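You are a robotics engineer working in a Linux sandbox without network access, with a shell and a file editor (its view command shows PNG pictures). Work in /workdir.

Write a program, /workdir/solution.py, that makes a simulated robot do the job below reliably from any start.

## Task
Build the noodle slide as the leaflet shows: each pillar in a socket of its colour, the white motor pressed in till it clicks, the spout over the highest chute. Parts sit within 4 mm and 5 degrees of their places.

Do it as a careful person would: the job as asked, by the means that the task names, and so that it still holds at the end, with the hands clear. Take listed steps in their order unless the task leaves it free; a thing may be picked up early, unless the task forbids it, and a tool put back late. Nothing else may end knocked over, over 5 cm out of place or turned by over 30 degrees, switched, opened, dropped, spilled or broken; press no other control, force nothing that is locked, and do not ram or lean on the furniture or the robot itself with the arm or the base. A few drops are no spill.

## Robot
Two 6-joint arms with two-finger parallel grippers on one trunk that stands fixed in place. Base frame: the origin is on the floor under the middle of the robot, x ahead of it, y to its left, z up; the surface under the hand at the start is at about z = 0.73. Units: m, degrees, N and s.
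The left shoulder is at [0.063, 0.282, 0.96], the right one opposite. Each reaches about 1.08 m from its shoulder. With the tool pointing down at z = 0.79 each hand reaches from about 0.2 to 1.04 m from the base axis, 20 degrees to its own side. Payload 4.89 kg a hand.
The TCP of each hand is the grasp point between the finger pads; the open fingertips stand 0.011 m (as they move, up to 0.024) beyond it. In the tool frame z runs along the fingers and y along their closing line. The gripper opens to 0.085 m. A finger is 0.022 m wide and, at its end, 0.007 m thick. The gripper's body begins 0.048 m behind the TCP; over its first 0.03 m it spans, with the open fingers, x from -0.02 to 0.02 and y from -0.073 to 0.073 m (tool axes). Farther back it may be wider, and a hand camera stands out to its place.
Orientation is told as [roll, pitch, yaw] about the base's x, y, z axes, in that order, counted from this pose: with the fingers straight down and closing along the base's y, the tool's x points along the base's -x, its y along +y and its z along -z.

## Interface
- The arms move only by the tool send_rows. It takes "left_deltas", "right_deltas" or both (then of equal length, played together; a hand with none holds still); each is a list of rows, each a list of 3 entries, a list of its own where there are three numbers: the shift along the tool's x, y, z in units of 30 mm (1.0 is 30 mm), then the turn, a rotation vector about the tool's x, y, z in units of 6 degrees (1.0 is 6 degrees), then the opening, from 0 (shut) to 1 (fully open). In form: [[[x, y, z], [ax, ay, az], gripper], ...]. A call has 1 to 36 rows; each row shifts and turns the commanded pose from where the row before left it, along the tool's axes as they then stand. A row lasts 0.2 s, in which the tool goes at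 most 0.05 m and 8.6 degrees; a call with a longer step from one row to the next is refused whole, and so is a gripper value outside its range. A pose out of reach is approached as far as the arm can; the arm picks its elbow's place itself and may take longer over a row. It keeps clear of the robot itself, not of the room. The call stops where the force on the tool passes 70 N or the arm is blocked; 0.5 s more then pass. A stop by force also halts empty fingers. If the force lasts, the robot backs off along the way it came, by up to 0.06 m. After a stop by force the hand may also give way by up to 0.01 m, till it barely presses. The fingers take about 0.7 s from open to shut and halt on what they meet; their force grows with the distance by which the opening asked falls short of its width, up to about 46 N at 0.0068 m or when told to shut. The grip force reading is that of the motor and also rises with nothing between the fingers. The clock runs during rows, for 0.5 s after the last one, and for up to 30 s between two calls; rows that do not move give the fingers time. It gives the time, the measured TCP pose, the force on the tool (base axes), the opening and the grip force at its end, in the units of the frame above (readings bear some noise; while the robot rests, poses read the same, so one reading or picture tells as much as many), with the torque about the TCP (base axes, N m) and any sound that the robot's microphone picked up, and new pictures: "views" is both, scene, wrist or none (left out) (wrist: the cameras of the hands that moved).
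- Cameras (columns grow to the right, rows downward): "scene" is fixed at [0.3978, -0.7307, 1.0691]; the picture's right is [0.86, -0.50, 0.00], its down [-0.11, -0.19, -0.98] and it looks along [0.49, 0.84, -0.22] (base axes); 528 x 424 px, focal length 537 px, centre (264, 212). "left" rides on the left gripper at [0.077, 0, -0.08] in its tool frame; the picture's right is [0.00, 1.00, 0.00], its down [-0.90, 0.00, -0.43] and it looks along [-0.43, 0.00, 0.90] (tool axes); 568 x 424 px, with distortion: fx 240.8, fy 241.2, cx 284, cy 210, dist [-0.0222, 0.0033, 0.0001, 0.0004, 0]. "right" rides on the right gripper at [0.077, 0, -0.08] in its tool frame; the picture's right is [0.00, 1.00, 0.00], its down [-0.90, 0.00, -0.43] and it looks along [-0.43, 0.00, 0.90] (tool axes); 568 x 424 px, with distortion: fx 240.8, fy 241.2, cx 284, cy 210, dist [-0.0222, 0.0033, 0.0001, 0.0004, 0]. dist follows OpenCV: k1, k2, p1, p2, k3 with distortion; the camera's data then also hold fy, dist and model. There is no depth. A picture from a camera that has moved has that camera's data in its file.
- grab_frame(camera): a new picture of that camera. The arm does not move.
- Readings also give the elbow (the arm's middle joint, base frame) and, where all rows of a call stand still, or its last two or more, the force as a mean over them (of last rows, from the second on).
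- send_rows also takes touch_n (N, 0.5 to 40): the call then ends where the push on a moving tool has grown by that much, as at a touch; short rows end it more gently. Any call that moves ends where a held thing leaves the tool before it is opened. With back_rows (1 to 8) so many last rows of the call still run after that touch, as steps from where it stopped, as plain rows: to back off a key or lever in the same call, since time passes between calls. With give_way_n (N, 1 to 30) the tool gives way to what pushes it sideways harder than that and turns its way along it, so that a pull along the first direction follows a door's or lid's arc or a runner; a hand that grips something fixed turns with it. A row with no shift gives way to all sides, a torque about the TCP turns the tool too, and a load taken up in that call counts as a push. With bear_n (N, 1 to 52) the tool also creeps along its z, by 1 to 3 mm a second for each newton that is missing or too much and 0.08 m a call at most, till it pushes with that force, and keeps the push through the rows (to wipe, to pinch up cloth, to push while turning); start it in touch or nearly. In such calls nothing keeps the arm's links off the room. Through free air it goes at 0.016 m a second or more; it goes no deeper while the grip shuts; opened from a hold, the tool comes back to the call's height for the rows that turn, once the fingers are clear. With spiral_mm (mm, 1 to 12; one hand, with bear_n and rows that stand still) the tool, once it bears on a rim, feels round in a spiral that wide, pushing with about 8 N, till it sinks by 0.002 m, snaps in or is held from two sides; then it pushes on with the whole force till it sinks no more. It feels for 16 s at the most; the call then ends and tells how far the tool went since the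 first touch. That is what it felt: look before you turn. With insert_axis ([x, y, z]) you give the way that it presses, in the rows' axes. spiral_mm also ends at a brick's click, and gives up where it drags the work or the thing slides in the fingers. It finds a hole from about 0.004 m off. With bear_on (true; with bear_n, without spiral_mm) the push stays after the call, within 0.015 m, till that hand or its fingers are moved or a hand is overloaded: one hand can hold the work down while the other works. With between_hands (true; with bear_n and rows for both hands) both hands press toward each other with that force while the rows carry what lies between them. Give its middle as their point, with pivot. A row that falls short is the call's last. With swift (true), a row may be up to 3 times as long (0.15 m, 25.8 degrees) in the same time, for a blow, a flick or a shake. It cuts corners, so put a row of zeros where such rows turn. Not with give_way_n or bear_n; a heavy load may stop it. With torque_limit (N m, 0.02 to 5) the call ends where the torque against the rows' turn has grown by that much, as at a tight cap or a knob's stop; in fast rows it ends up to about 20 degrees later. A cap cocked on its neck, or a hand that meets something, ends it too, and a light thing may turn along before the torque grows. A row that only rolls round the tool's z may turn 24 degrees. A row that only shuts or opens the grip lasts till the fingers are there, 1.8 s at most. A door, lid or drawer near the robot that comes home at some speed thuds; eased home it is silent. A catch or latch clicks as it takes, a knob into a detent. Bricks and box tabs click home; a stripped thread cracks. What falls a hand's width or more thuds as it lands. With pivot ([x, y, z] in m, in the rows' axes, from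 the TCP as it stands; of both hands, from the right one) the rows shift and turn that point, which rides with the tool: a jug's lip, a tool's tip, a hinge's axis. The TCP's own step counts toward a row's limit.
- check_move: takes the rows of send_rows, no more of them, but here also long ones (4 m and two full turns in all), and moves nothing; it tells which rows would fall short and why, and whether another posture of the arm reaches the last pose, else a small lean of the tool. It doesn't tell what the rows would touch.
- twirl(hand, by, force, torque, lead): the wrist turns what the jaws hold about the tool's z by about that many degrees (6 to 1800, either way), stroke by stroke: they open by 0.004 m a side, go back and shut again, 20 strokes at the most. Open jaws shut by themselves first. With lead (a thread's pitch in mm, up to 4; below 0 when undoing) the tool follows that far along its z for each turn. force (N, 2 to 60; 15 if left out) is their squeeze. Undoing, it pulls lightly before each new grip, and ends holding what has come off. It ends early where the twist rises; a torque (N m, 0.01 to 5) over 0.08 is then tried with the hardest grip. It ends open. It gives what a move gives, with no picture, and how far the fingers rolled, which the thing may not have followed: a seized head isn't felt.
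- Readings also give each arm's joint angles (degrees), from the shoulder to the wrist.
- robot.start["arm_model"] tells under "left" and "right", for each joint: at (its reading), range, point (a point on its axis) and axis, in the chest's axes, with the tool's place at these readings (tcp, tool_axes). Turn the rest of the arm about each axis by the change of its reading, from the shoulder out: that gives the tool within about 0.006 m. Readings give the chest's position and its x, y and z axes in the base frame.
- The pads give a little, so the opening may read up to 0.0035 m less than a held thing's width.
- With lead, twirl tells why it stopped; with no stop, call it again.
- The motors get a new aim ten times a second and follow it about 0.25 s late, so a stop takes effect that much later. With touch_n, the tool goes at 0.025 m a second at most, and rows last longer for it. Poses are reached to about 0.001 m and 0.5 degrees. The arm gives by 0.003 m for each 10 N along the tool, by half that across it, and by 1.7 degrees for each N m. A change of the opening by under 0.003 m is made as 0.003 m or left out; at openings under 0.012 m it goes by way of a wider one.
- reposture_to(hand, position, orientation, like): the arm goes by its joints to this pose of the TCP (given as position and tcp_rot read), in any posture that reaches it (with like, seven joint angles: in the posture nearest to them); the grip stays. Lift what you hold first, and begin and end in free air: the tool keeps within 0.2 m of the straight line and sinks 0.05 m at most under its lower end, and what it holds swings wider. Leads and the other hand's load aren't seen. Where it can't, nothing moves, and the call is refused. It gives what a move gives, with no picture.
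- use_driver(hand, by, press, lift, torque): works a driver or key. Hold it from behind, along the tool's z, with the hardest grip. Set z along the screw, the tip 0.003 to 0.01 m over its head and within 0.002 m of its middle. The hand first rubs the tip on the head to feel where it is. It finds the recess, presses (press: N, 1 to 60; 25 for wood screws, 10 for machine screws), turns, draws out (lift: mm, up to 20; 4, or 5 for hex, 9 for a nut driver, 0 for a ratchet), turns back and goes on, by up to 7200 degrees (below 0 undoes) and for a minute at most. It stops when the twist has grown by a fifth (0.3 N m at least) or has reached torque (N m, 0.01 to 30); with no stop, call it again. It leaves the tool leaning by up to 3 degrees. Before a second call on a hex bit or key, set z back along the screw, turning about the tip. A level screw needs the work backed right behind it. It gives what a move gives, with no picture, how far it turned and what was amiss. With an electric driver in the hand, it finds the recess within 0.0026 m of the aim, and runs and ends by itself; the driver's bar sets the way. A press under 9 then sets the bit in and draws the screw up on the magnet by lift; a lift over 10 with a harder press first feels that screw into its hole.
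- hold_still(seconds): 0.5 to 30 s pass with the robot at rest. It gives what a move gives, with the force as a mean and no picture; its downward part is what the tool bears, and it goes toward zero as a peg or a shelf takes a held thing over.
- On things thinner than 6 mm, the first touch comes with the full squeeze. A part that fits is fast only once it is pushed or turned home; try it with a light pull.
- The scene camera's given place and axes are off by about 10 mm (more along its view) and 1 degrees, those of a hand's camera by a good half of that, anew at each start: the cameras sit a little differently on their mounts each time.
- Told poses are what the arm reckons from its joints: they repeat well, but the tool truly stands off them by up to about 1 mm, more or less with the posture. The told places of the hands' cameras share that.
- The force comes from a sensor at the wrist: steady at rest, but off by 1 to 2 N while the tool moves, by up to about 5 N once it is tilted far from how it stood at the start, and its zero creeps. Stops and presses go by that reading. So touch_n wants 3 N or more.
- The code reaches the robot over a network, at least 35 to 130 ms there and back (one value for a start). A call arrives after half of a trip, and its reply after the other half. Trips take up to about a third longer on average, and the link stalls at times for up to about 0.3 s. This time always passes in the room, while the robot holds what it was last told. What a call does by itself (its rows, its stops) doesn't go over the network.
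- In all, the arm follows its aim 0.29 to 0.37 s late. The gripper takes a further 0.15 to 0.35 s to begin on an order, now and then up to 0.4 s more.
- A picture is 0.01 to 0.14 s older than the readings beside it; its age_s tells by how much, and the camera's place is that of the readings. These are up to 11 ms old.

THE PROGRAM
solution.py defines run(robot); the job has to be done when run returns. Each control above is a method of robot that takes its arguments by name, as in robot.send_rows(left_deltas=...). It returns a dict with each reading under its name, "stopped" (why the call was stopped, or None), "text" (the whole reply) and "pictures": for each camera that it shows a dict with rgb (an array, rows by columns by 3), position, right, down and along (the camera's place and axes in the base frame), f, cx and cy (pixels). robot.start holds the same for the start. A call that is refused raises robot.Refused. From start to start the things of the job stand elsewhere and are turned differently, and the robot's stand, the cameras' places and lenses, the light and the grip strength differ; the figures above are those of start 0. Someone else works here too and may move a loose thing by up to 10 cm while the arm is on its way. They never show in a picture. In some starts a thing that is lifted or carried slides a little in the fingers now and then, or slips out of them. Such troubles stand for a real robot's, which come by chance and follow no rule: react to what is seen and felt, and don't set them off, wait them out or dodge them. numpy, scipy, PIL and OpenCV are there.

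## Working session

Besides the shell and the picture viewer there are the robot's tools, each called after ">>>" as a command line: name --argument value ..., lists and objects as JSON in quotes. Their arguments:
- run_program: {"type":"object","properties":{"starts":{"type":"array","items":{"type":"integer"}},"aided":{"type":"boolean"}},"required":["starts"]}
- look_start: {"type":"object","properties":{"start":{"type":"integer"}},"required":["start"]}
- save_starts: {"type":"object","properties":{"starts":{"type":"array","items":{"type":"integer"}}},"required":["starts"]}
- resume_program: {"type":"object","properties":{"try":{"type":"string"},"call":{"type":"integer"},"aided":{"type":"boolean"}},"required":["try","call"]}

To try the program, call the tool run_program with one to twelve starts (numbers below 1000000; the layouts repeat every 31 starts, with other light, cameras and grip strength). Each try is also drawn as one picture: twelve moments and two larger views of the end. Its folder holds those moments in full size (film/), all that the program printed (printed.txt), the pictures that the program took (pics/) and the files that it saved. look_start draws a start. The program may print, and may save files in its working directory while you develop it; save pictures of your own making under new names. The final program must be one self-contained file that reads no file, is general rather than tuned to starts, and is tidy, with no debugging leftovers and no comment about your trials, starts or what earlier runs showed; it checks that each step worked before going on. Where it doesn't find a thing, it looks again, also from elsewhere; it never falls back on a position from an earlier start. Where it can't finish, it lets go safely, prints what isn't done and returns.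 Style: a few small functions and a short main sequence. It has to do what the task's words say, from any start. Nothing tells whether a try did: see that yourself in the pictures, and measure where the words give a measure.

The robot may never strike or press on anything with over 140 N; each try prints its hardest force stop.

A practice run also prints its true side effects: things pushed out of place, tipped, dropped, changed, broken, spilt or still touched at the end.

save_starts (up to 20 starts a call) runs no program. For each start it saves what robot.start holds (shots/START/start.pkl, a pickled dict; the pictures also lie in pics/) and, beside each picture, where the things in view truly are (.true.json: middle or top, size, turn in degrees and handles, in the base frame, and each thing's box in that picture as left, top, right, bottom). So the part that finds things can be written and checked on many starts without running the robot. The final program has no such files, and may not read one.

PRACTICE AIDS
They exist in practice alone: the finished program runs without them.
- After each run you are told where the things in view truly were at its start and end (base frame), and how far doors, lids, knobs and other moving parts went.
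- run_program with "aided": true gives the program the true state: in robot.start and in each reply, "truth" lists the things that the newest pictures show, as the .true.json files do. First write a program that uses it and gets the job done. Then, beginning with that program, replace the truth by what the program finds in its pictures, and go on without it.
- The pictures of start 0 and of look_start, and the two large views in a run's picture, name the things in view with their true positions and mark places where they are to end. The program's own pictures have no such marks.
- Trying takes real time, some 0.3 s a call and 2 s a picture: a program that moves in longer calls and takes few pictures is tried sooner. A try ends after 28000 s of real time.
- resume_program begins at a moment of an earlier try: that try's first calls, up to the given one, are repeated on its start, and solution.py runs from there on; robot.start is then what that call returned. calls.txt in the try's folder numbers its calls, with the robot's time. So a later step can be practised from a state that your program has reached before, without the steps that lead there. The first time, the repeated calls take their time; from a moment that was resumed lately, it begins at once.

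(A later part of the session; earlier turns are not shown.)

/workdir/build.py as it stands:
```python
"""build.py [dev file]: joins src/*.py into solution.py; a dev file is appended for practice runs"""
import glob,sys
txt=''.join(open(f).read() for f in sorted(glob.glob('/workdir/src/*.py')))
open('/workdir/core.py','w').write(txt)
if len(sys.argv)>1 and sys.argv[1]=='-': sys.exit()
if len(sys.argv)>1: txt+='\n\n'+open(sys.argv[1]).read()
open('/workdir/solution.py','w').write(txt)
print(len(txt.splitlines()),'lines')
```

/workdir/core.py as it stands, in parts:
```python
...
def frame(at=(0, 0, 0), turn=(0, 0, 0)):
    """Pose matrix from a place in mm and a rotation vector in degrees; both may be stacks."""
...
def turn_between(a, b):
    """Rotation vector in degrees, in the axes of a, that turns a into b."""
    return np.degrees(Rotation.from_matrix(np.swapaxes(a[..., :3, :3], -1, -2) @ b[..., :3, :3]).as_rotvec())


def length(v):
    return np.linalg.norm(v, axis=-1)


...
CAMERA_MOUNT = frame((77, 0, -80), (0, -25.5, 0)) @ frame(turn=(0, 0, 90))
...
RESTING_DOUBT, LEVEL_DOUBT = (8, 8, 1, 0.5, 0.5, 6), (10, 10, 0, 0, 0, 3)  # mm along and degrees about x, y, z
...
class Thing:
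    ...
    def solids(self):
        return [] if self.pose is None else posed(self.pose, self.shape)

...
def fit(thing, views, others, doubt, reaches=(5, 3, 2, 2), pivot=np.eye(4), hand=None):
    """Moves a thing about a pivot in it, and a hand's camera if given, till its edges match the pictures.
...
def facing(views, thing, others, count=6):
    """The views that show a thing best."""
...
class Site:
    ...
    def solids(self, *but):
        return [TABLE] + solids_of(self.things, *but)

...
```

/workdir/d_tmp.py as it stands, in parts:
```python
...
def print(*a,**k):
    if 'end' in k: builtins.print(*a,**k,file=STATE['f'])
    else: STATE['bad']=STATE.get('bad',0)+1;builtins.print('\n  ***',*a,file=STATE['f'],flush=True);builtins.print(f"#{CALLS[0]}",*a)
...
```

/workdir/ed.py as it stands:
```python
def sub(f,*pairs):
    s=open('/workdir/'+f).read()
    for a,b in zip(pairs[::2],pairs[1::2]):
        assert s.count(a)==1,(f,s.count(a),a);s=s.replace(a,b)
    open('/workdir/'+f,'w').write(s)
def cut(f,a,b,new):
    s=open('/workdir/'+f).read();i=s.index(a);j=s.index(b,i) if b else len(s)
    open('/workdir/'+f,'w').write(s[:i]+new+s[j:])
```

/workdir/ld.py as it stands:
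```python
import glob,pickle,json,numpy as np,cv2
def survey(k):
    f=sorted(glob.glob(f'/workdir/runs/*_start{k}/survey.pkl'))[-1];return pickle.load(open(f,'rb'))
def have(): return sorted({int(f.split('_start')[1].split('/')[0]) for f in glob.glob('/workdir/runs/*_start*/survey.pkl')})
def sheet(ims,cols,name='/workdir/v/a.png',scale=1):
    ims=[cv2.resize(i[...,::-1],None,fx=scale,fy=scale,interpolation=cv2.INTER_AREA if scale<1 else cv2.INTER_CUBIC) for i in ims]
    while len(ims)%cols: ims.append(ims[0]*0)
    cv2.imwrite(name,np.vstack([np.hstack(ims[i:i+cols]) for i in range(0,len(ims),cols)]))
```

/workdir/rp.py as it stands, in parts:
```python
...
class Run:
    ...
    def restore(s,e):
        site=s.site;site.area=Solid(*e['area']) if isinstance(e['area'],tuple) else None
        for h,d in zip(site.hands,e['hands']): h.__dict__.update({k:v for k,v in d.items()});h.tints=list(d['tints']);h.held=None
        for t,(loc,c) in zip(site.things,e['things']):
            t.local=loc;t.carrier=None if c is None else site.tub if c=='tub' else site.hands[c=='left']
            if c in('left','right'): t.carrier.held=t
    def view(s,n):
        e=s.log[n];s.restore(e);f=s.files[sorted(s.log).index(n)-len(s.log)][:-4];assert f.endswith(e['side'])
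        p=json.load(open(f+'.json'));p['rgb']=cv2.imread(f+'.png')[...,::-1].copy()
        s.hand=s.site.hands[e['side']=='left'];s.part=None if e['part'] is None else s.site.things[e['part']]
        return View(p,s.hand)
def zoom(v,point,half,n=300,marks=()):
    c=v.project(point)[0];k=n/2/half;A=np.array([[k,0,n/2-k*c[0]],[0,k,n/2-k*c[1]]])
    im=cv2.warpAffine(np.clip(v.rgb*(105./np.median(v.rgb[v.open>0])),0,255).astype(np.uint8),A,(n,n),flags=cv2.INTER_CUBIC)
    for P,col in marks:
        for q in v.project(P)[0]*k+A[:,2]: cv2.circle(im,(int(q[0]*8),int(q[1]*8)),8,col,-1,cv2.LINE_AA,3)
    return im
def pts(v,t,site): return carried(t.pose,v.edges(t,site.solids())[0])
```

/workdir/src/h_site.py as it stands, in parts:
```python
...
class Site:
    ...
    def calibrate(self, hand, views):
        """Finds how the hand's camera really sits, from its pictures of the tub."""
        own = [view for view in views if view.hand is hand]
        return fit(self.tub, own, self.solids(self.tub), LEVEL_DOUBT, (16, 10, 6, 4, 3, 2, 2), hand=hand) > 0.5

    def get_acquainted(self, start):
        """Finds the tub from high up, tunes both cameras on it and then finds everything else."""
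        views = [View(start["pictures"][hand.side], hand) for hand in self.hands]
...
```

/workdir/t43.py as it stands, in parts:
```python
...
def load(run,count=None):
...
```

```bash
cd /workdir && cut -c1-330 runs/029_start212/log.txt | head -90; echo ------; grep -n -B2 -A6 "\*\*\*" runs/029_start209/log.txt | cut -c1-300 | head -70
```

```text
tub66 lea55 bla-- blu-- blu-- whi21 whi-- yel20 yel-- dis43 red29 red42 chu55 chu56 chu57 chu53 ris20 ris-- mot48 bas52 spo20 pil21 chu37 miss319.1/0.4 
#204 663s basket l0/0 [602.7 224.  750.6]  
  TRUTH#208 blue [ 874. -265.  830.] tilt0 off - 
  TRUTH#208 blue [ 874. -445.  830.] tilt0 off - 
  TRUTH#208 white [ 798. -265.  807.] tilt0 off [-2.1 -3.4  4.1] 
  TRUTH#208 white [ 874. -385.  807.] tilt0 off [-78.1 116.6   4.1] 
  TRUTH#208 yellow [ 722. -325.  783.] tilt0 off [   2.8 -124.5   -4.7] 
  TRUTH#208 yellow [ 722. -445.  783.] tilt0 off [ 2.8 -4.5 -4.7] 
  TRUTH#208 riser [ 798. -445.  798.] tilt0 off [  2.1 118.8   0.9] ght#208:49/0.6/0d f6:1.2 ght#212:46/0.2/0d f30:0.5 hold#216:43/0.9/-0.0d w57.3 
    put hold#218:51/0.0/0.0d tub:74/0.4 f5:5.3 tub:71/0.1 ted#223:53/0.2/0d miss0.2/0.3 miss379.3/0.6 
#223 730s motor l1/0 [651.  412.1 755.5]  ght#226:54/0.5/0d f6:0.4 ght#229:56/0.2/0d f30:0.1 hold#234:48/0.4/-0.9d w46.0 
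    put hold#236:42/0.1/0.2d tub:72/0.4 f14:6.7 tub:71/0.2 ted#246:57/1.9/0d miss1.9/0.2 f10:5.7 <#250 heard: snap > bear30 [-0.1  0.1 -1. ] F [-8.2  2.5 29.6] miss296.4/0.3 
#255 791s red pillar r30/30 [ 977. -139.  756.]  ght#259:58/3.6/0d f6:1.4 ght#263:59/0.9/1d f30:0.8 hold#268:49/0.4/-0.1d w23.7 
    put hold#270:47/1.0/-0.6d tub:71/0.5 f14:5.3 tub:70/0.1 ted#279:53/0.8/0d miss0.8/0.5 miss382.9/0.6 
  *** red pillar: no grip reaches both the part and its seat
miss382.9/0.6 
  *** red pillar: no grip reaches both the part and its seat
miss382.9/0.6 
#279 845s red pillar r28/28 [1024.3 -287.8  753.7]  ght#282:34/2.8/0d f6:0.7 ght#286:31/0.6/1d f30:0.2 hold#291:26/0.7/-0.1d w22.3 
    put hold#294:29/1.8/-1.2d tub:73/0.4 hold#296:33/0.8/-1.0d tub:69/0.2 f14:23.8 
  !#300 stopped in row 10 (right hand): it sank and bears again, or is held from two sides; the commanded pose is now the measured one F [ 0.5 -2.8  3.5] w 22.3 bear12 [ -1.4   0.  -17.9] F [ 0.5 -2.8  3.5] tub:72/0.1 ted#303:41/1.9/0d miss1.9/0.3 miss240.2/94.2 
#318 971s chute l0/0 [914.5 244.8 768.3]  ght#321:54/0.4/0d f6:0.3 ght#325:49/0.1/0d f30:0.5 SLID#328:41/8.1/-5.5d f30:0.5 hold#330:41/0.1/0.0d w41.6 
    put hold#332:40/0.4/0.1d tub:75/0.5 f14:5.4 tub:74/0.1 ted#340:50/0.9/0d miss0.9/0.3 miss423.1/1.0 
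#340 1016s yellow pillar r15/15 [ 724.8 -449.5  778.3]  ght#344:51/4.8/0d f6:0.1 ght#348:38/0.5/1d f30:0.2 SLID#352:42/6.9/-0.9d w23.7 
    put hold#354:42/0.2/-0.4d tub:74/0.6 f14:5.8 tub:75/0.1 ted#363:62/0.8/0d miss0.8/0.5 
  FIND#390 yellow pillar (array([ 722.1, -324.6,  783.5]), 0, np.float64(0.54)) cpu 94 miss229.9/0.4 
#390 1120s yellow pillar r0/0 [ 722.1 -324.6  783.5]  ght#394:64/0.6/0d f6:0.4 ght#398:62/0.6/0d f30:0.5 hold#401:49/0.4/-0.1d w23.9 
    put hold#403:45/0.3/-0.1d tub:77/0.1 f14:6.0 tub:75/0.1 ted#411:60/1.3/0d miss1.3/0.4 miss383.6/175.9 
#411 1193s chute l0/0 [844.6 248.1 768.7]  ght#415:56/0.5/0d f6:0.6 ght#418:53/0.2/0d f30:0.2 hold#421:41/0.3/0.2d w41.6 
    put hold#424:40/0.1/-0.0d tub:71/0.3 f14:5.5 tub:72/0.2 ted#432:52/0.6/0d miss0.6/0.1 miss135.7/0.7 
#432 1242s white pillar r7/7 [ 873.7 -384.8  807.1]  ght#435:54/0.5/0d f6:1.9 ght#439:52/0.3/0d f30:0.6 hold#444:47/0.4/-0.6d w23.9 
    put hold#446:41/0.1/-0.1d tub:71/0.2 f14:6.1 tub:72/0.6 ted#455:48/1.6/0d miss1.6/0.3 miss112.6/0.7 
#455 1294s white pillar r1/0 [ 797.7 -264.3  807.4]  ght#457:58/0.4/0d f6:1.5 ght#461:52/0.2/0d f30:0.2 hold#465:44/0.6/-0.1d w23.7 
    put hold#467:52/0.1/-0.0d tub:69/0.4 f14:5.8 tub:68/0.5 ted#476:60/0.7/0d miss0.7/0.5 miss425.8/85.9 
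#476 1331s chute l15/15 [774.8 251.3 768.4]  ght#479:58/0.5/0d f6:1.0 ght#483:56/0.1/0d f30:0.8 hold#488:50/0.3/0.0d w41.6 
    put hold#490:40/0.4/0.0d tub:68/0.2 f14:5.3 tub:69/0.2 ted#499:57/0.6/0d miss0.6/0.4 miss162.5/0.2 
#499 1378s blue pillar r7/7 [ 874.3 -444.6  830.7]  ght#502:55/0.3/0d f6:0.9 ght#506:57/0.6/0d f30:0.4 hold#511:51/0.2/0.2d w23.7 
    put hold#515:32/0.2/0.0d tub:48/0.2 f14:5.8 tub:47/0.1 ted#523:31/1.6/0d miss1.6/0.5 miss232.0/0.2 
#523 1445s blue pillar r7/7 [ 874.1 -265.2  830.6]  ght#525:57/0.2/0d f6:0.9 ght#528:54/0.5/0d f30:0.6 hold#531:43/0.3/0.1d w23.9 
    put hold#533:52/0.1/0.0d tub:61/0.4 f14:5.7 tub:60/0.1 ted#541:52/1.1/0d miss1.1/0.2 miss381.8/4.2 
#541 1486s chute r15/15 [704.9 254.6 768.7]  ght#544:52/0.2/0d f6:1.0 ght#548:51/0.2/0d f30:0.3 hold#553:42/0.6/0.0d w41.6 
    put SLID#555:35/4.9/1.1d tub:54/0.1 hold#558:36/0.1/0.0d tub:50/0.1 f14:5.8 tub:54/0.9 ted#566:42/0.9/0d miss0.9/0.4 miss410.2/0.2 
#566 1530s riser r30/30 [ 798.1 -445.1  798.2]  ght#569:58/0.6/0d f6:1.0 ght#571:57/0.5/0d f30:0.2 hold#576:51/0.4/-0.2d w27.6 
    put hold#579:50/0.4/-0.2d tub:65/1.2 mot:55/0.1 f14:5.7 tub:60/0.4 mot:57/0.4 ted#589:54/1.0/0d miss1.0/0.1 miss430.0/0.2 
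#589 1582s riser r22/22 [ 797.7 -324.9  798.1]  ght#591:64/0.3/0d f6:0.8 ght#595:57/0.4/0d f30:0.4 hold#600:49/0.6/0.3d w28.1 
    put hold#602:39/0.2/0.1d ris:61/0.6 f14:5.6 ris:50/0.7 ted#610:50/0.8/0d miss0.8/0.2 miss662.6/179.9 
#610 1627s spout r40/50 [ 675.3 -531.4  740.2] STATION ght#612:54/0.2/0d f6:0.8 ght#616:54/0.2/0d f30:0.8 hold#620:52/0.2/0.6d w27.6 
    put SLID#622:33/4.8/0.2d bla:66/0.5 f14:5.3 bla:74/0.2 ted#630:32/1.8/3d miss1.8/3.1 miss368.8/121.5 
#630 1678s spout r30/30 [ 851.2 -312.2  985.6]  ght#632:41/4.0/3d f6:0.8 ght#636:38/0.8/1d f30:0.5 SLID#641:35/0.2/-2.7d w27.6 
    put hold#643:34/0.2/-0.1d ris:67/0.4 hold#646:37/0.2/-0.0d ris:65/0.9 f14:5.6 ris:59/1.2 ted#655:46/0.4/0d miss0.4/0.5 miss282.7/0.1 
#655 1725s black pillar r0/0 [ 873.7 -325.2  854.1]  ght#658:51/0.7/0d f6:0.7 ght#661:53/0.6/0d f30:0.3 hold#666:43/0.3/-0.3d w23.9 
    put hold#668:37/0.3/0.1d tub:62/0.1 f14:5.7 tub:60/0.2 ted#676:48/2.1/0d miss2.1/0.3 miss514.1/0.6 
#676 1768s dish r1/0 [ 799.6 -522.8  748.8]  ght#679:76/0.6/0d f6:0.3 ght#682:32/0.2/0d 
  *** dish: the fingers did not close on it

  FIND#712 dish (array([ 734.2, -604.5,  747. ]), 40, np.float64(0.54)) cpu 10 miss587.2/40.1 
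#712 1845s dish r33/7 [ 734.2 -604.5  747. ]  ght#716:72/0.3/0d f6:0.5 ght#720:71/0.2/0d f30:0.2 hold#723:65/0.2/0.1d w55.9 
    put hold#725:65/0.2/0.4d tub:41/0.2 bla:50/1.3 f14:5.6 tub:36/0.3 bla:57/3.0 ted#735:66/2.8/1d miss2.8/0.5 
  OVER chu:50/0.5/0d/n313 
  OVER chu:49/0.4/0d/n315 
  OVER chu:50/0.8/0d/n307 
  OVER chu:47/0.8/0d/n308 
  OVER ris:36/0.4/0d/n150 
  OVER ris:31/0.7/0d/n121 
  OVER spo:21/0.7/0d/n95 
  OVER dis:68/3.1/0d/n260 
  *** cpu 1445 real 3982 MB 703
------
3-    put hold#56:49/0.2/0.1d tub:77/0.3 f5:6.2 tub:77/0.3 ted#62:49/0.7/0d miss0.7/0.1 miss320.4/0.0 
4-#62 179s motor l7/7 [644.5 420.4 755.7]  ght#65:1/8.0/0d 
5:  *** motor: it is not where it was
6-
7-  FIND#92 motor (array([640.6, 520.9, 755.3]), 0, np.float64(0.47)) cpu 13 miss375.0/0.1 
8-#92 249s motor l7/7 [640.6 520.9 755.3]  ght#96:60/0.5/0d f6:0.7 ght#100:60/0.2/0d f30:0.4 hold#105:57/0.6/0.3d w45.6 
9-    put hold#107:54/0.1/-0.0d tub:70/0.4 f14:6.7 tub:71/0.2 ted#116:57/2.5/0d miss2.5/0.2 f10:8.7 <#120 heard: snap > bear30 [ 0.2  0.1 -1.4] F [-8.2  1.2 31.8] miss558.5/0.4 
10-#139 361s red pillar r31/30 [ 886.3 -328.7  755.4]  ght#142:61/0.5/0d f6:0.9 ght#146:62/0.2/0d f30:1.0 hold#151:57/0.9/-1.4d w23.6 
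11-    put hold#153:44/0.9/-0.8d tub:75/1.1 hold#156:45/0.5/0.1d tub:73/0.3 f14:7.1 tub:77/0.1 ted#166:49/0.5/0d miss0.5/0.3 miss567.5/0.4 
--
19-    put 
20-  !#245 stopped in row 17 (right hand): the held thing left the tool; the commanded pose is now the measured one F [ 0.1 -0.2 -0.1] w 0.0 
21:  *** yellow pillar: the right hand did not arrive: stopped in row 17 (right hand): the held thing left the tool; the commanded pose is now the measured one
22-
23-  TRUTH#248 yellow [776. 120. 754.] tilt90 off [-19.1  84.8  36.5] 
24-  FIND#279 yellow pillar (array([776.1, 120.8, 754.2]), 89, np.float64(0.39)) cpu 21 miss47.8/89.3 
25-#279 675s yellow pillar l1/0 [776.1 120.8 754.2] STATION ght#283:65/0.4/0d f6:0.4 ght#287:65/0.1/0d f30:0.8 hold#290:56/0.4/-0.2d w23.6 
26-    put hold#292:63/0.2/0.2d f5:5.3 ted#298:68/2.5/2d miss2.5/1.8 miss478.2/90.0 
27-#298 731s yellow pillar l25/65 [675.6 605.2 742. ]  ght#301:53/2.6/0d f6:0.9 ght#305:57/0.3/0d f30:0.7 hold#310:56/1.1/-1.3d w23.9 
--
50-    put hold#545:43/2.0/1.5d bla:63/0.6 SLID#548:48/1.0/5.7d bla:64/0.5 hold#551:41/0.3/-1.9d bla:65/0.1 hold#553:37/0.3/-1.1d bla:67/0.2 f14:4.6 bla:74/0.2 ted#562:34/2.3/3d miss2.3/2.8 miss381.1/113.5 
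51-#562 1320s spout l45/45 [ 900.9 -112.7  985.9]  ght#565:32/3.8/2d f6:0.5 ght#568:27/1.1/1d 
52:  *** spout: it is not where it was
53-
54-  TRUTH#592 spout [ 900. -111.  984.] tilt3 off - 
55-  FIND#596 spout (array([ 900.8, -110. ,  984.6]), 2, np.float64(0.57)) cpu 63 miss378.2/114.0 
56-#596 1407s spout l47/45 [ 900.8 -110.   984.6]  ght#600:42/0.5/1d f6:0.4 ght#604:38/0.6/1d f30:0.8 hold#608:31/0.2/0.1d w27.6 
57-    put hold#610:40/0.4/-0.3d ris:64/0.9 f14:5.8 ris:58/0.7 ted#618:41/0.9/0d miss0.9/0.0 
58-  OVER chu:48/0.9/1d/n310 
--
75-  OVER spo:26/1.3/1d/n133 
76-  OVER dis:69/0.7/0d/n280 
77:  *** cpu 252 real 2414 MB 246
```

View /workdir/runs/029_start212/film.png

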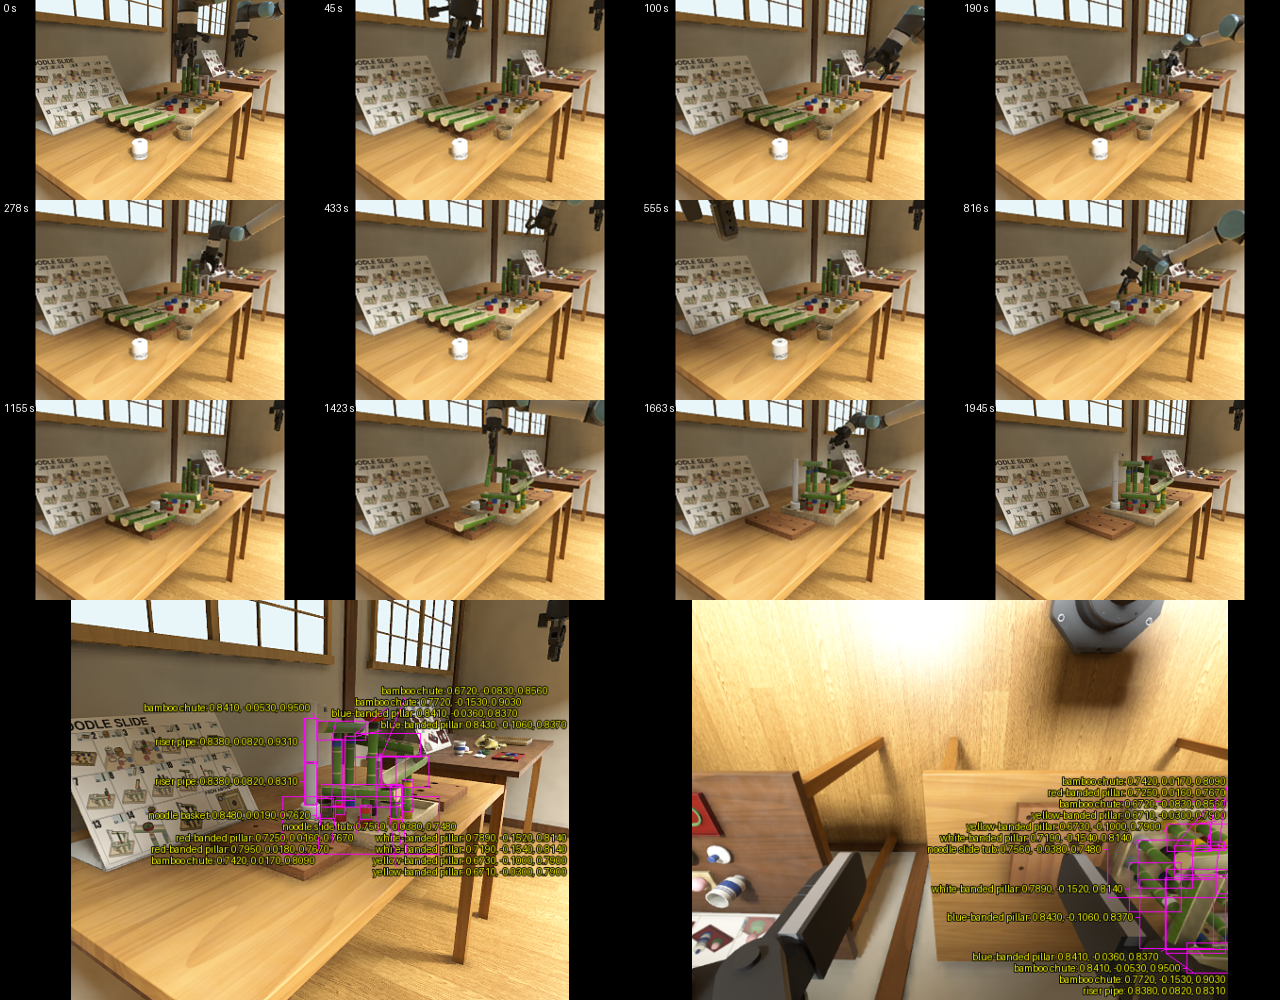

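```bash
cd /workdir && cat > t76.py <<'E'
from rp import *
R=Run(sys.argv[1]);last={}
for n,e in sorted(R.log.items()):
    if n>int(sys.argv[2]): break
    s=[]
    for h,d in zip('rl',e['hands']):
        D=np.linalg.inv(CAMERA_MOUNT)@d['mount'];s.append((h,(D[:3,3]*1e3).round(1).tolist(),turn_between(np.eye(4),D).round(2).tolist()))
    t=e['things'][0][0];s.append(None if t is None else ((t[:3,3]*1e3).round(1).tolist(),round(float(turn_between(np.eye(4),t)[2]),1)))
    print(n,e['side'][0],s if s!=last else '',end='\n' if s!=last else ' ');last=s
E
python t76.py 029_start212 230; echo; python t76.py 029_start206 60
```

```text
5 r [('r', [0.0, -0.0, 0.0], [0.0, 0.0, -0.0]), ('l', [0.0, -0.0, 0.0], [0.0, 0.0, -0.0]), None]
7 r  9 r [('r', [0.0, -0.0, 0.0], [0.0, 0.0, -0.0]), ('l', [0.0, -0.0, 0.0], [0.0, 0.0, -0.0]), ([749.8, -37.5, 730.0], -88.6)]
11 r  13 r  16 l [('r', [-11.8, -1.5, 14.9], [-0.14, 1.21, 0.53]), ('l', [0.0, -0.0, 0.0], [0.0, 0.0, -0.0]), ([755.7, -38.2, 730.0], -88.4)]
18 l  20 l  22 l  24 l  26 l [('r', [-11.8, -1.5, 14.9], [-0.14, 1.21, 0.53]), ('l', [-2.4, 5.2, 6.4], [-0.09, -0.0, 0.06]), ([755.7, -38.0, 730.0], -88.5)]
28 l  30 l  32 l  35 r  37 r  39 r  41 r  43 r [('r', [-11.8, -1.5, 14.9], [-0.14, 1.21, 0.53]), ('l', [-2.4, 5.2, 6.4], [-0.09, -0.0, 0.06]), ([755.7, -38.2, 730.0], -88.6)]
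45 r  47 r  49 r  51 r  53 r  55 r  57 r  59 r  61 r  63 r  65 r  68 r  71 r  73 r  75 r  77 r  79 r  81 r  83 r  85 r  88 r  90 r  92 r  95 r  97 r  99 r  101 r  103 r  105 r  107 r [('r', [-11.8, -1.5, 14.9], [-0.14, 1.21, 0.53]), ('l', [-2.4, 5.2, 6.4], [-0.09, -0.0, 0.06]), ([755.7, -38.3, 730.0], -88.6)]
109 r  111 r  114 r  117 l  119 l  121 l  123 l  125 l  127 l  129 l  131 l  133 l  135 l  137 l  139 l  141 l  143 l  145 l  147 l  150 r  152 r  154 r  156 r  158 r  160 r  162 r  165 l  167 l  169 l  171 l  174 r  176 r  178 r  180 r  182 r  185 r  187 r  189 r  191 r  193 r  195 r  197 r  200 r  202 r  204 r  208 l [('r', [0.1, 0.5, 17.0], [0.28, -0.47, -0.15]), ('l', [-2.7, 5.7, 6.4], [-0.02, 0.05, 0.04]), ([755.8, -38.1, 730.0], -88.5)]
212 l  216 l  218 l  223 l [('r', [0.1, 0.5, 17.0], [0.28, -0.47, -0.15]), ('l', [-2.7, 5.7, 6.4], [-0.02, 0.05, 0.04]), ([756.2, -37.9, 730.0], -88.5)]
226 l [('r', [0.1, 0.5, 17.0], [0.28, -0.47, -0.15]), ('l', [-2.7, 5.7, 6.4], [-0.02, 0.05, 0.04]), ([756.2, -38.0, 730.0], -88.4)]
229 l  
5 r [('r', [0.0, -0.0, 0.0], [0.0, 0.0, -0.0]), ('l', [0.0, -0.0, 0.0], [0.0, 0.0, -0.0]), None]
7 r  9 r [('r', [0.0, -0.0, 0.0], [0.0, 0.0, -0.0]), ('l', [0.0, -0.0, 0.0], [0.0, 0.0, -0.0]), ([797.9, 15.7, 730.0], -84.0)]
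11 r  13 r  16 l [('r', [1.3, -5.2, -2.5], [0.34, -0.17, 0.21]), ('l', [0.0, -0.0, 0.0], [0.0, 0.0, -0.0]), ([802.3, 22.4, 730.0], -84.2)]
18 l  20 l  22 l  24 l  26 l [('r', [1.3, -5.2, -2.5], [0.34, -0.17, 0.21]), ('l', [-1.7, -1.5, 13.6], [0.11, 0.03, -0.04]), ([801.7, 22.3, 730.0], -84.2)]
28 l  30 l  33 l  36 r  38 r  40 r  42 r  46 l [('r', [1.4, -5.3, -2.7], [0.33, -0.18, 0.21]), ('l', [-1.7, -1.5, 13.6], [0.11, 0.02, -0.03]), ([801.6, 22.3, 730.0], -84.2)]
50 l  55 l  57 l  
```

```bash
cd /workdir && cat > t77.py <<'E'
from rp import *
import os
for d in sorted(glob.glob('runs/02[1-9]_*')):
    if not os.path.exists(d+'/log.pkl'): continue
    L=pickle.load(open(d+'/log.pkl','rb'))['log']
    out=[]
    for k in (0,1):
        M=[e['hands'][k]['mount'] for e in L];first=next((m for m in M if abs(m-CAMERA_MOUNT).max()>1e-9),None)
        if first is None: continue
        D=np.linalg.inv(first)@M[-1];E=np.linalg.inv(CAMERA_MOUNT)@M[-1]
        out.append('%4.1f/%.1f (%s %s)'%(length(D[:3,3])*1e3,length(turn_between(np.eye(4),D)),(E[:3,3]*1e3).round(),turn_between(np.eye(4),E).round(1)))
    print(d[5:],*out)
E
python t77.py
```

```text
021_start42  0.4/0.1 ([-2.  1. -2.] [-0.5  0.5  0.6])  0.8/0.1 ([ 2. -5. -4.] [-0.1  0.  -0.4])
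021_start45  0.1/0.0 ([-4. -3.  3.] [0.2 0.4 0.1])  0.5/0.1 ([-2.  1. -5.] [-0.1  0.2  0.1])
021_start51  1.1/0.2 ([ 1. -1.  1.] [-0.5 -0.5  0.1])  0.6/0.1 ([-2.  1.  1.] [ 0.4  0.3 -0.3])
021_start57  0.2/0.0 ([2. 3. 3.] [-0.2 -0.  -0.2])  0.5/0.1 ([ 1. -2.  2.] [ 0.5 -0.2  0. ])
021_start58  0.2/0.0 ([-4. -0.  2.] [-0.1 -0.3  0. ])  0.1/0.0 ([-1.  2. 11.] [ 0.5  0.2 -0. ])
021_start59  1.1/0.2 ([ 0.  8. -9.] [0.4 0.2 0.5])  0.4/0.1 ([-7.  6.  6.] [ 0.5  0.2 -1.2])
021_start74  0.6/0.1 ([ 0.  1. -3.] [-0.5  0.4 -0. ])  0.5/0.1 ([-1. -7. 18.] [-0.3 -0.2  0.1])
021_start92  0.8/0.1 ([0. 2. 1.] [0.5 0.4 0.4])  0.2/0.0 ([0. 1. 8.] [-0.   0.2  0.3])
022_start105  0.6/0.1 ([-2. -2.  4.] [-0.2  0.   0.4])  0.4/0.1 ([-1. -2. -4.] [0.2 0.1 0.1])
022_start63  1.0/0.1 ([ -3.  -3. -14.] [0.1 0.3 0.1])  0.3/0.0 ([-6.  2.  5.] [-0.3  0.  -0. ])
022_start65  0.3/0.0 ([2. 1. 3.] [ 0.4 -0.3  0.4])  0.1/0.0 ([-3.  1. -8.] [0.1 0.1 0.1])
022_start66  0.2/0.0 ([-1.  1. -6.] [0.6 0.4 0.1])  0.3/0.0 ([-0. -0. -4.] [-0.2  0.3 -0.2])
022_start69  0.2/0.0 ([-2. -4.  5.] [ 0.4  0.4 -0.1])  0.3/0.0 ([ 1.  8. -3.] [0.5 0.3 0.4])
022_start70  0.2/0.0 ([-1. -2. 10.] [-0.   0.   0.1])  0.2/0.0 ([-1. -2.  2.] [0.  0.2 0.4])
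022_start71  0.4/0.1 ([ 4.  3. 12.] [0.1 0.2 0.2])  0.5/0.1 ([ 2.  2. -8.] [-0.1  0.2  0.2])
022_start73  0.2/0.0 ([-2.  5. -5.] [ 0.3 -0.3 -0.3])  0.4/0.1 ([ 2.  5. -3.] [-0.   0.2  0.7])
023_start100  0.2/0.0 ([ 4. -1.  2.] [-0.1  0.2 -0. ])  0.2/0.0 ([ 1. -0. -6.] [ 0.3 -0.1 -0.2])
023_start104  0.4/0.0 ([ 7. -1.  9.] [-0.6 -0.2 -0.4])  0.4/0.1 ([-1. -5. -3.] [0.3 0.2 0. ])
023_start136  1.0/0.2 ([-5. -2. -2.] [ 0.6 -0.1 -0.2])  0.6/0.1 ([-6. -0.  1.] [-0.3 -0.1  0.1])
023_start72  1.4/0.2 ([-0.  1.  1.] [-0.   0.1 -0.4])  1.6/0.2 ([1. 0. 3.] [-0.  -0.   0.1])
023_start75  0.7/0.1 ([-1.  3.  0.] [-0.1  0.1 -0.3])  0.6/0.1 ([ 3. -1.  2.] [ 0.6 -0.1 -0.4])
023_start79  1.1/0.2 ([ 1. -3. -2.] [ 0.   0.1 -0.2])  0.6/0.1 ([-3. -4.  4.] [ 0.6  0.1 -0.6])
023_start85  0.6/0.1 ([ 1. -5. -2.] [0.5 0.2 0.2])  0.6/0.1 ([ 2. -1.  7.] [ 0.1  0.1 -0.3])
023_start96  0.2/0.0 ([ 6. -3.  2.] [ 0.4  0.4 -0.1])  0.4/0.0 ([-4. -0. 16.] [ 0.1  0.5 -0.5])
024_start124  0.2/0.0 ([-8.  6. -0.] [ 0.   0.4 -0.6])  0.9/0.1 ([-2. -1. 15.] [ 0.2 -0.2  0.4])
024_start126  0.7/0.1 ([-9.  4.  8.] [-0.1 -0.5  0.5])  0.1/0.0 ([-6. -2.  2.] [ 0.  -0.5  0.4])
024_start129  0.4/0.1 ([-1.  3. -7.] [ 0.4  0.1 -0.1])  0.4/0.1 ([ 3. -3. -1.] [ 0.5  0.1 -0.3])
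024_start130  0.1/0.0 ([7. 5. 3.] [ 0.5 -0.5  0.1])  0.8/0.1 ([-3.  3. -5.] [ 0.3  0.6 -0.8])
024_start139  0.3/0.0 ([-5. -1.  6.] [ 0.6  0.  -0.1])  1.0/0.1 ([  1.   1. -14.] [ 0.1 -0.   0.3])
024_start140  0.3/0.1 ([-3.  0. -2.] [0.  0.3 0. ])  0.3/0.1 ([ 1. -5.  1.] [-0.6 -0.1 -0.5])
024_start142  0.2/0.0 ([ 2. -5.  5.] [ 0.1 -0.4  0.2])  0.3/0.0 ([-6.  4. -2.] [ 0.2  0.  -0.5])
024_start143  0.3/0.0 ([-2.  2.  5.] [ 0.2 -0.  -0.5])  0.2/0.1 ([-3. -3. -3.] [ 0.1 -0.1  0.2])
024_start145  0.2/0.0 ([-1.  1.  3.] [ 0.3 -0.4  0.5])  0.6/0.1 ([-1.  8. -8.] [ 0.4  0.4 -0.6])
024_start146  0.5/0.1 ([ 2.  3. -4.] [ 0.2 -0.2  0. ])  0.3/0.1 ([-0.  1. -6.] [ 0.5 -0.4  0.1])
024_start148  0.8/0.1 ([2. 0. 6.] [-0.1  0.3  0.1])  0.3/0.0 ([ 4. -3.  4.] [ 0.1 -0.3 -0. ])
024_start149  0.8/0.1 ([-4. -2. -9.] [-0.2  0.3 -0.3])  0.3/0.0 ([-6.  6.  8.] [ 0.1 -0.3 -0.1])
026_start155  0.5/0.1 ([-6.  2. 11.] [-0.5  0.4  0.2])  0.6/0.1 ([ 1.  3. 12.] [ 0.2 -0.1  0.3])
026_start157  0.7/0.1 ([ 0. -3. -3.] [ 0.8  0.9 -0.4])  0.3/0.1 ([ 2. -0. -1.] [ 0.3 -0.1 -0.4])
026_start160  0.5/0.1 ([ 1.  4. -1.] [0.8 0.3 0.3])  0.9/0.1 ([-1. -3. -6.] [ 0.2  0.4 -0.6])
026_start163  0.6/0.1 ([-1.  0. -9.] [0.1 0.2 0.1])  0.6/0.1 ([ 5.  8. -4.] [0.2 0.3 0.2])
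026_start164  0.2/0.0 ([-1.  7. -1.] [ 0.2 -0.2  0.6])  0.3/0.1 ([ 2.  2. -1.] [-0.1 -0.4  0.4])
026_start167  0.5/0.1 ([0. 4. 6.] [0.7 0.1 0.6])  0.3/0.1 ([-5. -6.  6.] [-0.1  0.2  0. ])
026_start170  0.2/0.0 ([ 2.  3. -7.] [-0.2  0.4  0.5])  0.3/0.0 ([-7.  2.  3.] [ 0.7 -0.   0.1])
026_start173  1.0/0.1 ([-1. -3. -4.] [0.2 0.2 0.4])  0.5/0.1 ([-2.  2. 18.] [ 0.4  0.2 -0.8])
026_start175  0.5/0.1 ([ 6.  2. -7.] [-0.1  0.3 -0. ])  0.8/0.1 ([-0. -3.  2.] [ 0.  -0.1 -0.1])
026_start178  0.4/0.0 ([-2.  4. -8.] [ 0.8 -0.1 -0.3])  0.7/0.1 ([2. 6. 8.] [ 0.1 -0.2  0.6])
029_start186  0.4/0.1 ([ 3.  5. -3.] [0.4 0.2 0.1])  0.4/0.1 ([-0. -1.  7.] [-0.  -0.4 -0.4])
029_start188  0.3/0.0 ([ 2. -4. -6.] [-0.1  0.3 -0.1])  0.5/0.1 ([-2.  0.  2.] [ 0.2 -0.3 -0.3])
029_start191  0.4/0.1 ([-4. -1. -1.] [0.3 0.  0.4])  0.7/0.1 ([-1.  0. -4.] [-0.2  0.4  0.1])
029_start192  0.4/0.1 ([-4. -1. -5.] [ 0.5 -0.2  0.2])  0.3/0.0 ([-3.  4. -2.] [ 0.8  0.2 -0.4])
029_start198  0.2/0.0 ([-5.  1.  1.] [0.3 0.5 0.3])  0.5/0.1 ([ 6. -0. -5.] [ 0.   0.1 -0.4])
029_start200  0.3/0.1 ([ -1.  -3. -12.] [ 0.3  0.  -0.3])  0.8/0.1 ([ 3. -5. -6.] [ 0.4  0.3 -0.2])
029_start202  0.5/0.1 ([ 3. -1.  1.] [0.3 0.2 0.2])  0.8/0.1 ([-2. -0. -7.] [ 0.2 -0.4 -0.1])
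029_start205  1.1/0.1 ([-1.  2.  4.] [-0.4 -0.   0.4])  0.3/0.0 ([ 0. -0.  2.] [-0.3  0.1  0.4])
029_start206  0.2/0.0 ([ 1. -5. -3.] [ 0.3 -0.2  0.2])  0.1/0.0 ([-2. -2. 14.] [ 0.1  0.  -0. ])
029_start209  0.4/0.0 ([ 4. -2. -7.] [0.1 0.4 0.2])  0.5/0.1 ([ -1.  -8. -10.] [-0.2  0.1 -0.2])
029_start212 12.3/1.9 ([ 0.  0. 17.] [ 0.3 -0.5 -0.1])  0.6/0.1 ([-3.  6.  6.] [-0.  0.  0.])
029_start216  0.4/0.0 ([ 3. -0. -7.] [0.6 0.  0.2])  0.1/0.0 ([-4.  1. 10.] [ 0.4 -0.1 -0.4])
```

```bash
cd /workdir && cat > t78.py <<'E'
from rp import *
for name in sys.argv[1:]:
    R=Run(name);ns=sorted(R.log)[:5];V=[R.view(n) for n in ns];h=R.hand;tub=R.site.tub;p0=tub.pose
    true=R.log[max(R.log)]['hands'][0]['mount']
    for z in (0,-14,14,-24,24):
        h.mount=CAMERA_MOUNT@frame((0,0,z));tub.pose=p0;t0=time.time()
        s=[fit(tub,V,R.site.solids(tub),LEVEL_DOUBT,(16,10,6,4,3,2,2),hand=h) for _ in range(1)]
        D=np.linalg.inv(true)@h.mount;e=length(D[:3,3])*1e3
        s.append(fit(tub,V,R.site.solids(tub),LEVEL_DOUBT,(16,10,6,4,3,2,2),hand=h));D=np.linalg.inv(true)@h.mount
        print(name,z,np.round(s,2),'err %.1f -> %.1f'%(e,length(D[:3,3])*1e3),round(time.time()-t0,1))
E
python t78.py 029_start212 029_start200 022_start63 026_start155
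```

```text
029_start212 0 [0.77 0.77] err 0.1 -> 0.1 0.6
029_start212 -14 [0.43 0.77] err 11.7 -> 0.1 0.7
029_start212 14 [0.77 0.77] err 0.1 -> 0.2 0.8
029_start212 -24 [0.35 0.77] err 18.5 -> 0.2 0.7
029_start212 24 [0.77 0.77] err 0.1 -> 0.2 0.7
029_start200 0 [0.78 0.78] err 0.9 -> 0.9 0.7
029_start200 -14 [0.78 0.78] err 0.9 -> 0.9 0.8
029_start200 14 [0.36 0.78] err 16.1 -> 0.7 0.7
029_start200 -24 [0.78 0.78] err 0.8 -> 0.9 0.6
029_start200 24 [0.34 0.78] err 22.9 -> 0.7 0.6
022_start63 0 [0.81 0.81] err 0.8 -> 0.9 0.7
022_start63 -14 [0.81 0.81] err 0.8 -> 0.9 0.7
022_start63 14 [0.42 0.81] err 22.2 -> 0.8 0.6
022_start63 -24 [0.81 0.81] err 0.8 -> 0.9 0.6
022_start63 24 [0.36 0.6 ] err 21.5 -> 13.3 0.6
026_start155 0 [0.81 0.81] err 0.8 -> 0.8 0.6
026_start155 -14 [0.47 0.81] err 16.9 -> 0.8 0.5
026_start155 14 [0.81 0.81] err 0.8 -> 0.8 0.5
026_start155 -24 [0.44 0.81] err 21.1 -> 0.8 0.6
026_start155 24 [0.81 0.81] err 0.8 -> 0.8 0.7
```

```bash
cd /workdir && python - <<'E'
from ed import *
sub('src/h_site.py','''        own = [view for view in views if view.hand is hand]
        return fit(self.tub, own, self.solids(self.tub), LEVEL_DOUBT, (16, 10, 6, 4, 3, 2, 2), hand=hand) > 0.5
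''','''        own = [view for view in views if view.hand is hand]
        for _ in range(3):
            share = fit(self.tub, own, self.solids(self.tub), LEVEL_DOUBT, (16, 10, 6, 4, 3, 2, 2), hand=hand)
        return share > 0.55
''')
E
grep -n -B3 -A3 "\*\*\*" runs/029_start191/log.txt | cut -c1-300 | head -20; grep -c "no free way" runs/02[1-9]*/log.txt | grep -v ":0"; grep -B2 -A8 "\*\*\*" runs/029_start188/log.txt | cut -c1-300 | head -30
```

```text
23-    put hold#277:39/0.1/-0.1d tub:70/0.4 f14:5.7 tub:64/0.8 ted#286:57/0.9/0d miss0.9/0.2 miss148.7/0.2 
24-#286 632s blue pillar r15/15 [ 867.4 -335.7  830.6]  ght#289:67/0.2/0d f6:0.8 ght#293:64/0.4/0d f30:0.5 hold#298:57/0.9/0.4d w24.0 
25-    put 
26:  *** blue pillar: no free way for the arm
27-
28-    put hold#301:55/0.8/0.8d tub:55/0.8 f14:4.5 tub:48/0.7 ted#309:48/0.5/0d miss0.5/0.1 
29-  OVER chu:51/1.2/0d/n317 
--
53-  OVER ris:40/1.0/0d/n112 
54-  OVER spo:21/0.8/1d/n96 
55-  OVER dis:69/1.1/0d/n246 
56:  *** cpu 132 real 1897 MB 230
runs/023_start104/log.txt:1
runs/024_start129/log.txt:1
runs/026_start155/log.txt:3
runs/029_start191/log.txt:1
    put 
  !#306 stopped in row 27 (left hand): the held thing left the tool; the commanded pose is now the measured one F [-0.5 -0.2  1.8] w 0.0 <#306 heard: thud > 
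  *** blue pillar: the left hand did not arrive: stopped in row 27 (left hand): the held thing left the tool; the commanded pose is now the measured one

  TRUTH#309 blue [807. 138. 806.] tilt55 off [  88.8 -372.    24.5] 
  FIND#339 blue pillar (array([806.4, 138.1, 806.8]), 55, np.float64(0.49)) cpu 84 miss76.1/54.9 
#339 796s blue pillar l40/15 [806.4 138.1 806.8]  ght#343:54/1.0/0d f6:0.7 ght#347:55/0.2/0d f30:0.7 hold#352:55/1.0/0.2d w23.7 
    put hold#355:56/0.5/0.1d tub:58/0.5 f14:5.2 tub:57/0.5 ted#363:58/1.1/0d miss1.1/0.2 
  OVER chu:46/0.3/1d/n276 
  OVER chu:53/0.8/0d/n336 
  OVER chu:60/0.7/0d/n344 miss394.4/0.4 
--
  OVER spo:20/1.5/1d/n167 
  OVER dis:70/0.7/0d/n263 
  *** cpu 289 real 2454 MB 296
```

```bash
cd /workdir && python build.py - && tail -32 runs/026_start163/log.txt | cut -c1-260; cat > t79.py <<'E'
from rp import *
R=Run('026_start163');n=max(R.log);v=R.view(n);site=R.site;sp=site.kit['spout'][0]
print(sp.pose,[ (t.name,t.centre*1e3) for t in site.things if t.pose is not None and length(t.centre-sp.centre)<.25])
V=[R.view(k) for k in sorted(R.log)[-30:]];R.view(n)
V=facing(V,sp,site.solids(sp),3)
sheet([zoom(v,sp.centre,90,400,[(pts(v,sp,site),(255,0,255))]) for v in V],3)
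E
python t79.py
```

```text
    put hold#446:57/0.4/0.0d tub:63/0.6 f14:6.0 tub:62/0.1 ted#456:65/0.7/0d miss0.7/0.2 
  OVER chu:61/0.9/0d/n339 
  OVER chu:54/2.1/1d/n278 
  OVER chu:61/1.3/1d/n365 miss380.2/14.7 
#470 1087s chute l15/15 [711.3 335.5 768.5]  ght#473:61/0.4/0d f6:0.6 ght#476:58/0.1/0d f30:1.2 hold#479:45/0.6/0.1d w41.6 
    put hold#481:51/0.1/-0.0d tub:40/0.8 f14:5.6 tub:51/0.4 ted#488:53/0.9/0d miss0.9/0.3 miss441.2/0.1 
#488 1122s riser r30/30 [ 795.8 -405.7  799. ]  ght#492:69/0.9/0d f6:0.4 ght#496:66/0.9/0d f30:0.7 hold#500:61/0.9/0.5d w27.9 
    put hold#503:52/0.3/0.2d tub:65/0.9 mot:60/0.5 f14:5.9 tub:62/0.3 mot:64/0.5 ted#513:56/1.6/0d miss1.6/0.4 miss458.8/0.1 
#513 1176s riser l30/30 [ 787.2 -285.9  798.6]  ght#517:64/0.6/0d f6:0.2 ght#521:59/0.4/0d f30:1.4 hold#526:55/0.5/0.2d w27.9 
    put hold#528:54/1.3/-0.5d tub:51/0.5 ris:57/1.0 f14:6.3 tub:50/0.4 ris:47/1.5 ted#537:62/1.6/0d miss1.6/0.2 miss486.0/12.4 
#537 1235s spout l1/0 [ 632.8 -263.6  767.5]  ght#539:65/1.1/1d f6:0.9 ght#543:64/0.2/0d f30:0.9 hold#548:52/0.7/0.6d w27.9 <#549 heard: thud > 
  DROP#550 spout row 6/23 at [ 718.  -149.5  982.5] 
  *** spout: dropped

  FIND#577 spout (array([ 728.9, -162.8,  740.5]), 90, np.float64(0.32)) cpu 52 miss396.4/157.7 
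  *** spout: no grip reaches both the part and its seat
miss396.4/157.7 
  *** spout: no grip reaches both the part and its seat
miss396.4/157.7 
  *** spout: no grip reaches both the part and its seat
miss396.4/157.7 
  *** spout: no grip reaches both the part and its seat
miss396.4/157.7 
  *** spout: no grip reaches both the part and its seat
miss396.4/157.7 
  *** spout: no grip reaches both the part and its seat
miss396.4/157.7 
  *** spout: no grip reaches both the part and its seat

  *** Stopped, as the spout could not be placed. Not built in: spout, black pillar, dish.

  *** cpu 211 real 1890 MB 298Traceback (most recent call last):
  File "/workdir/t79.py", line 3, in <module>
    print(sp.pose,[ (t.name,t.centre*1e3) for t in site.things if t.pose is not None and length(t.centre-sp.centre)<.25])
                                                                                                         ^^^^^^^^^
  File "/workdir/core.py", line 310, in centre
    return carried(self.pose, self.middle)[0]
           ~~~~~~~^^^^^^^^^^^^^^^^^^^^^^^^
  File "/workdir/core.py", line 40, in carried
    return points @ np.swapaxes(pose[..., :3, :3], -1, -2) + pose[..., None, :3, 3]
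                                ~~~~^^^^^^^^^^^^^
TypeError: 'NoneType' object is not subscriptable
```

```bash
cd /workdir && cat > t79.py <<'E'
from rp import *
R=Run('026_start163');site=R.site;sp=site.kit['spout'][0]
V=[R.view(k) for k in sorted(R.log)[-30:]];R.restore(R.marks[577])
print(sp.pose,[ (t.name,t.centre*1e3) for t in site.things if t.pose is not None and length(t.centre-sp.centre)<.25])
V=facing(V,sp,site.solids(sp),3)
sheet([zoom(v,sp.centre,90,400,[(pts(v,sp,site),(255,0,255))]) for v in V],3)
E
python t79.py
```

```text
[[ 0.4  -0.06 -0.92  0.73]
 [ 0.91 -0.13  0.4  -0.19]
 [-0.14 -0.99 -0.    0.74]
 [ 0.    0.    0.    1.  ]] [('tub', array([745.01,  16.61, 748.  ])), ('black pillar', array([ 862.79, -280.49,  854.21])), ('blue pillar', array([846.07, -27.11, 837.5 ])), ('blue pillar', array([826.68,  40.15, 837.5 ])), ('white pillar', array([ 738.42, -104.97,  814.  ])), ('white pillar', array([805.68, -85.59, 814.  ])), ('yellow pillar', array([660.56,   2.68, 790.5 ])), ('yellow pillar', array([679.95, -64.58, 790.5 ])), ('dish', array([ 944.3 , -258.8 ,  749.21])), ('red pillar', array([700.95,  61.15, 767.  ])), ('red pillar', array([768.21,  80.54, 767.  ])), ('chute', array([717.14,  65.82, 808.88])), ('chute', array([675.28, -48.39, 855.88])), ('chute', array([789.49, -90.25, 902.88])), ('spout', array([ 728.92, -162.81,  740.54])), ('pillar rack', array([ 751.56, -318.17,  744.55]))]
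```

View /workdir/v/a.png

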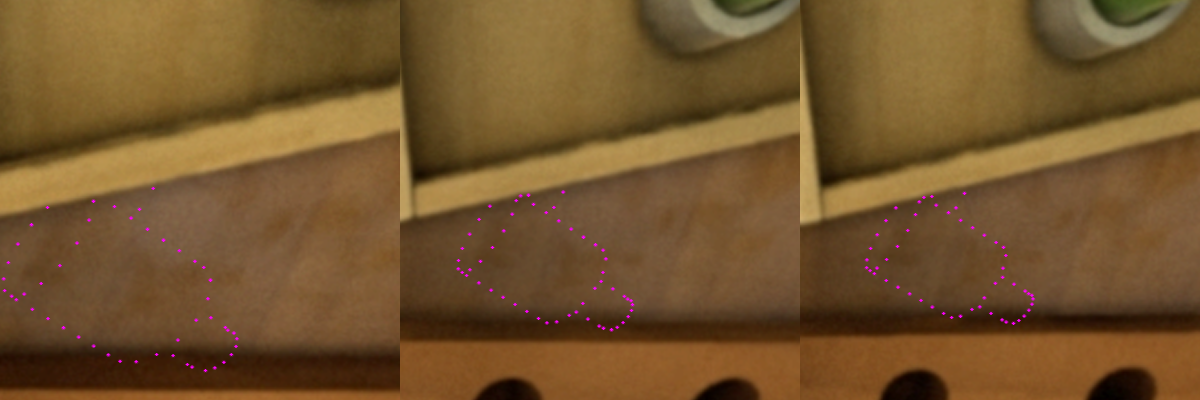

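```bash
cd /workdir && sed -i 's/for k in sorted(R.log)\[-30:\]\]/for k in sorted(R.log) if k>550]/' t79.py && python t79.py >/dev/null
```

```text
(no output)
```

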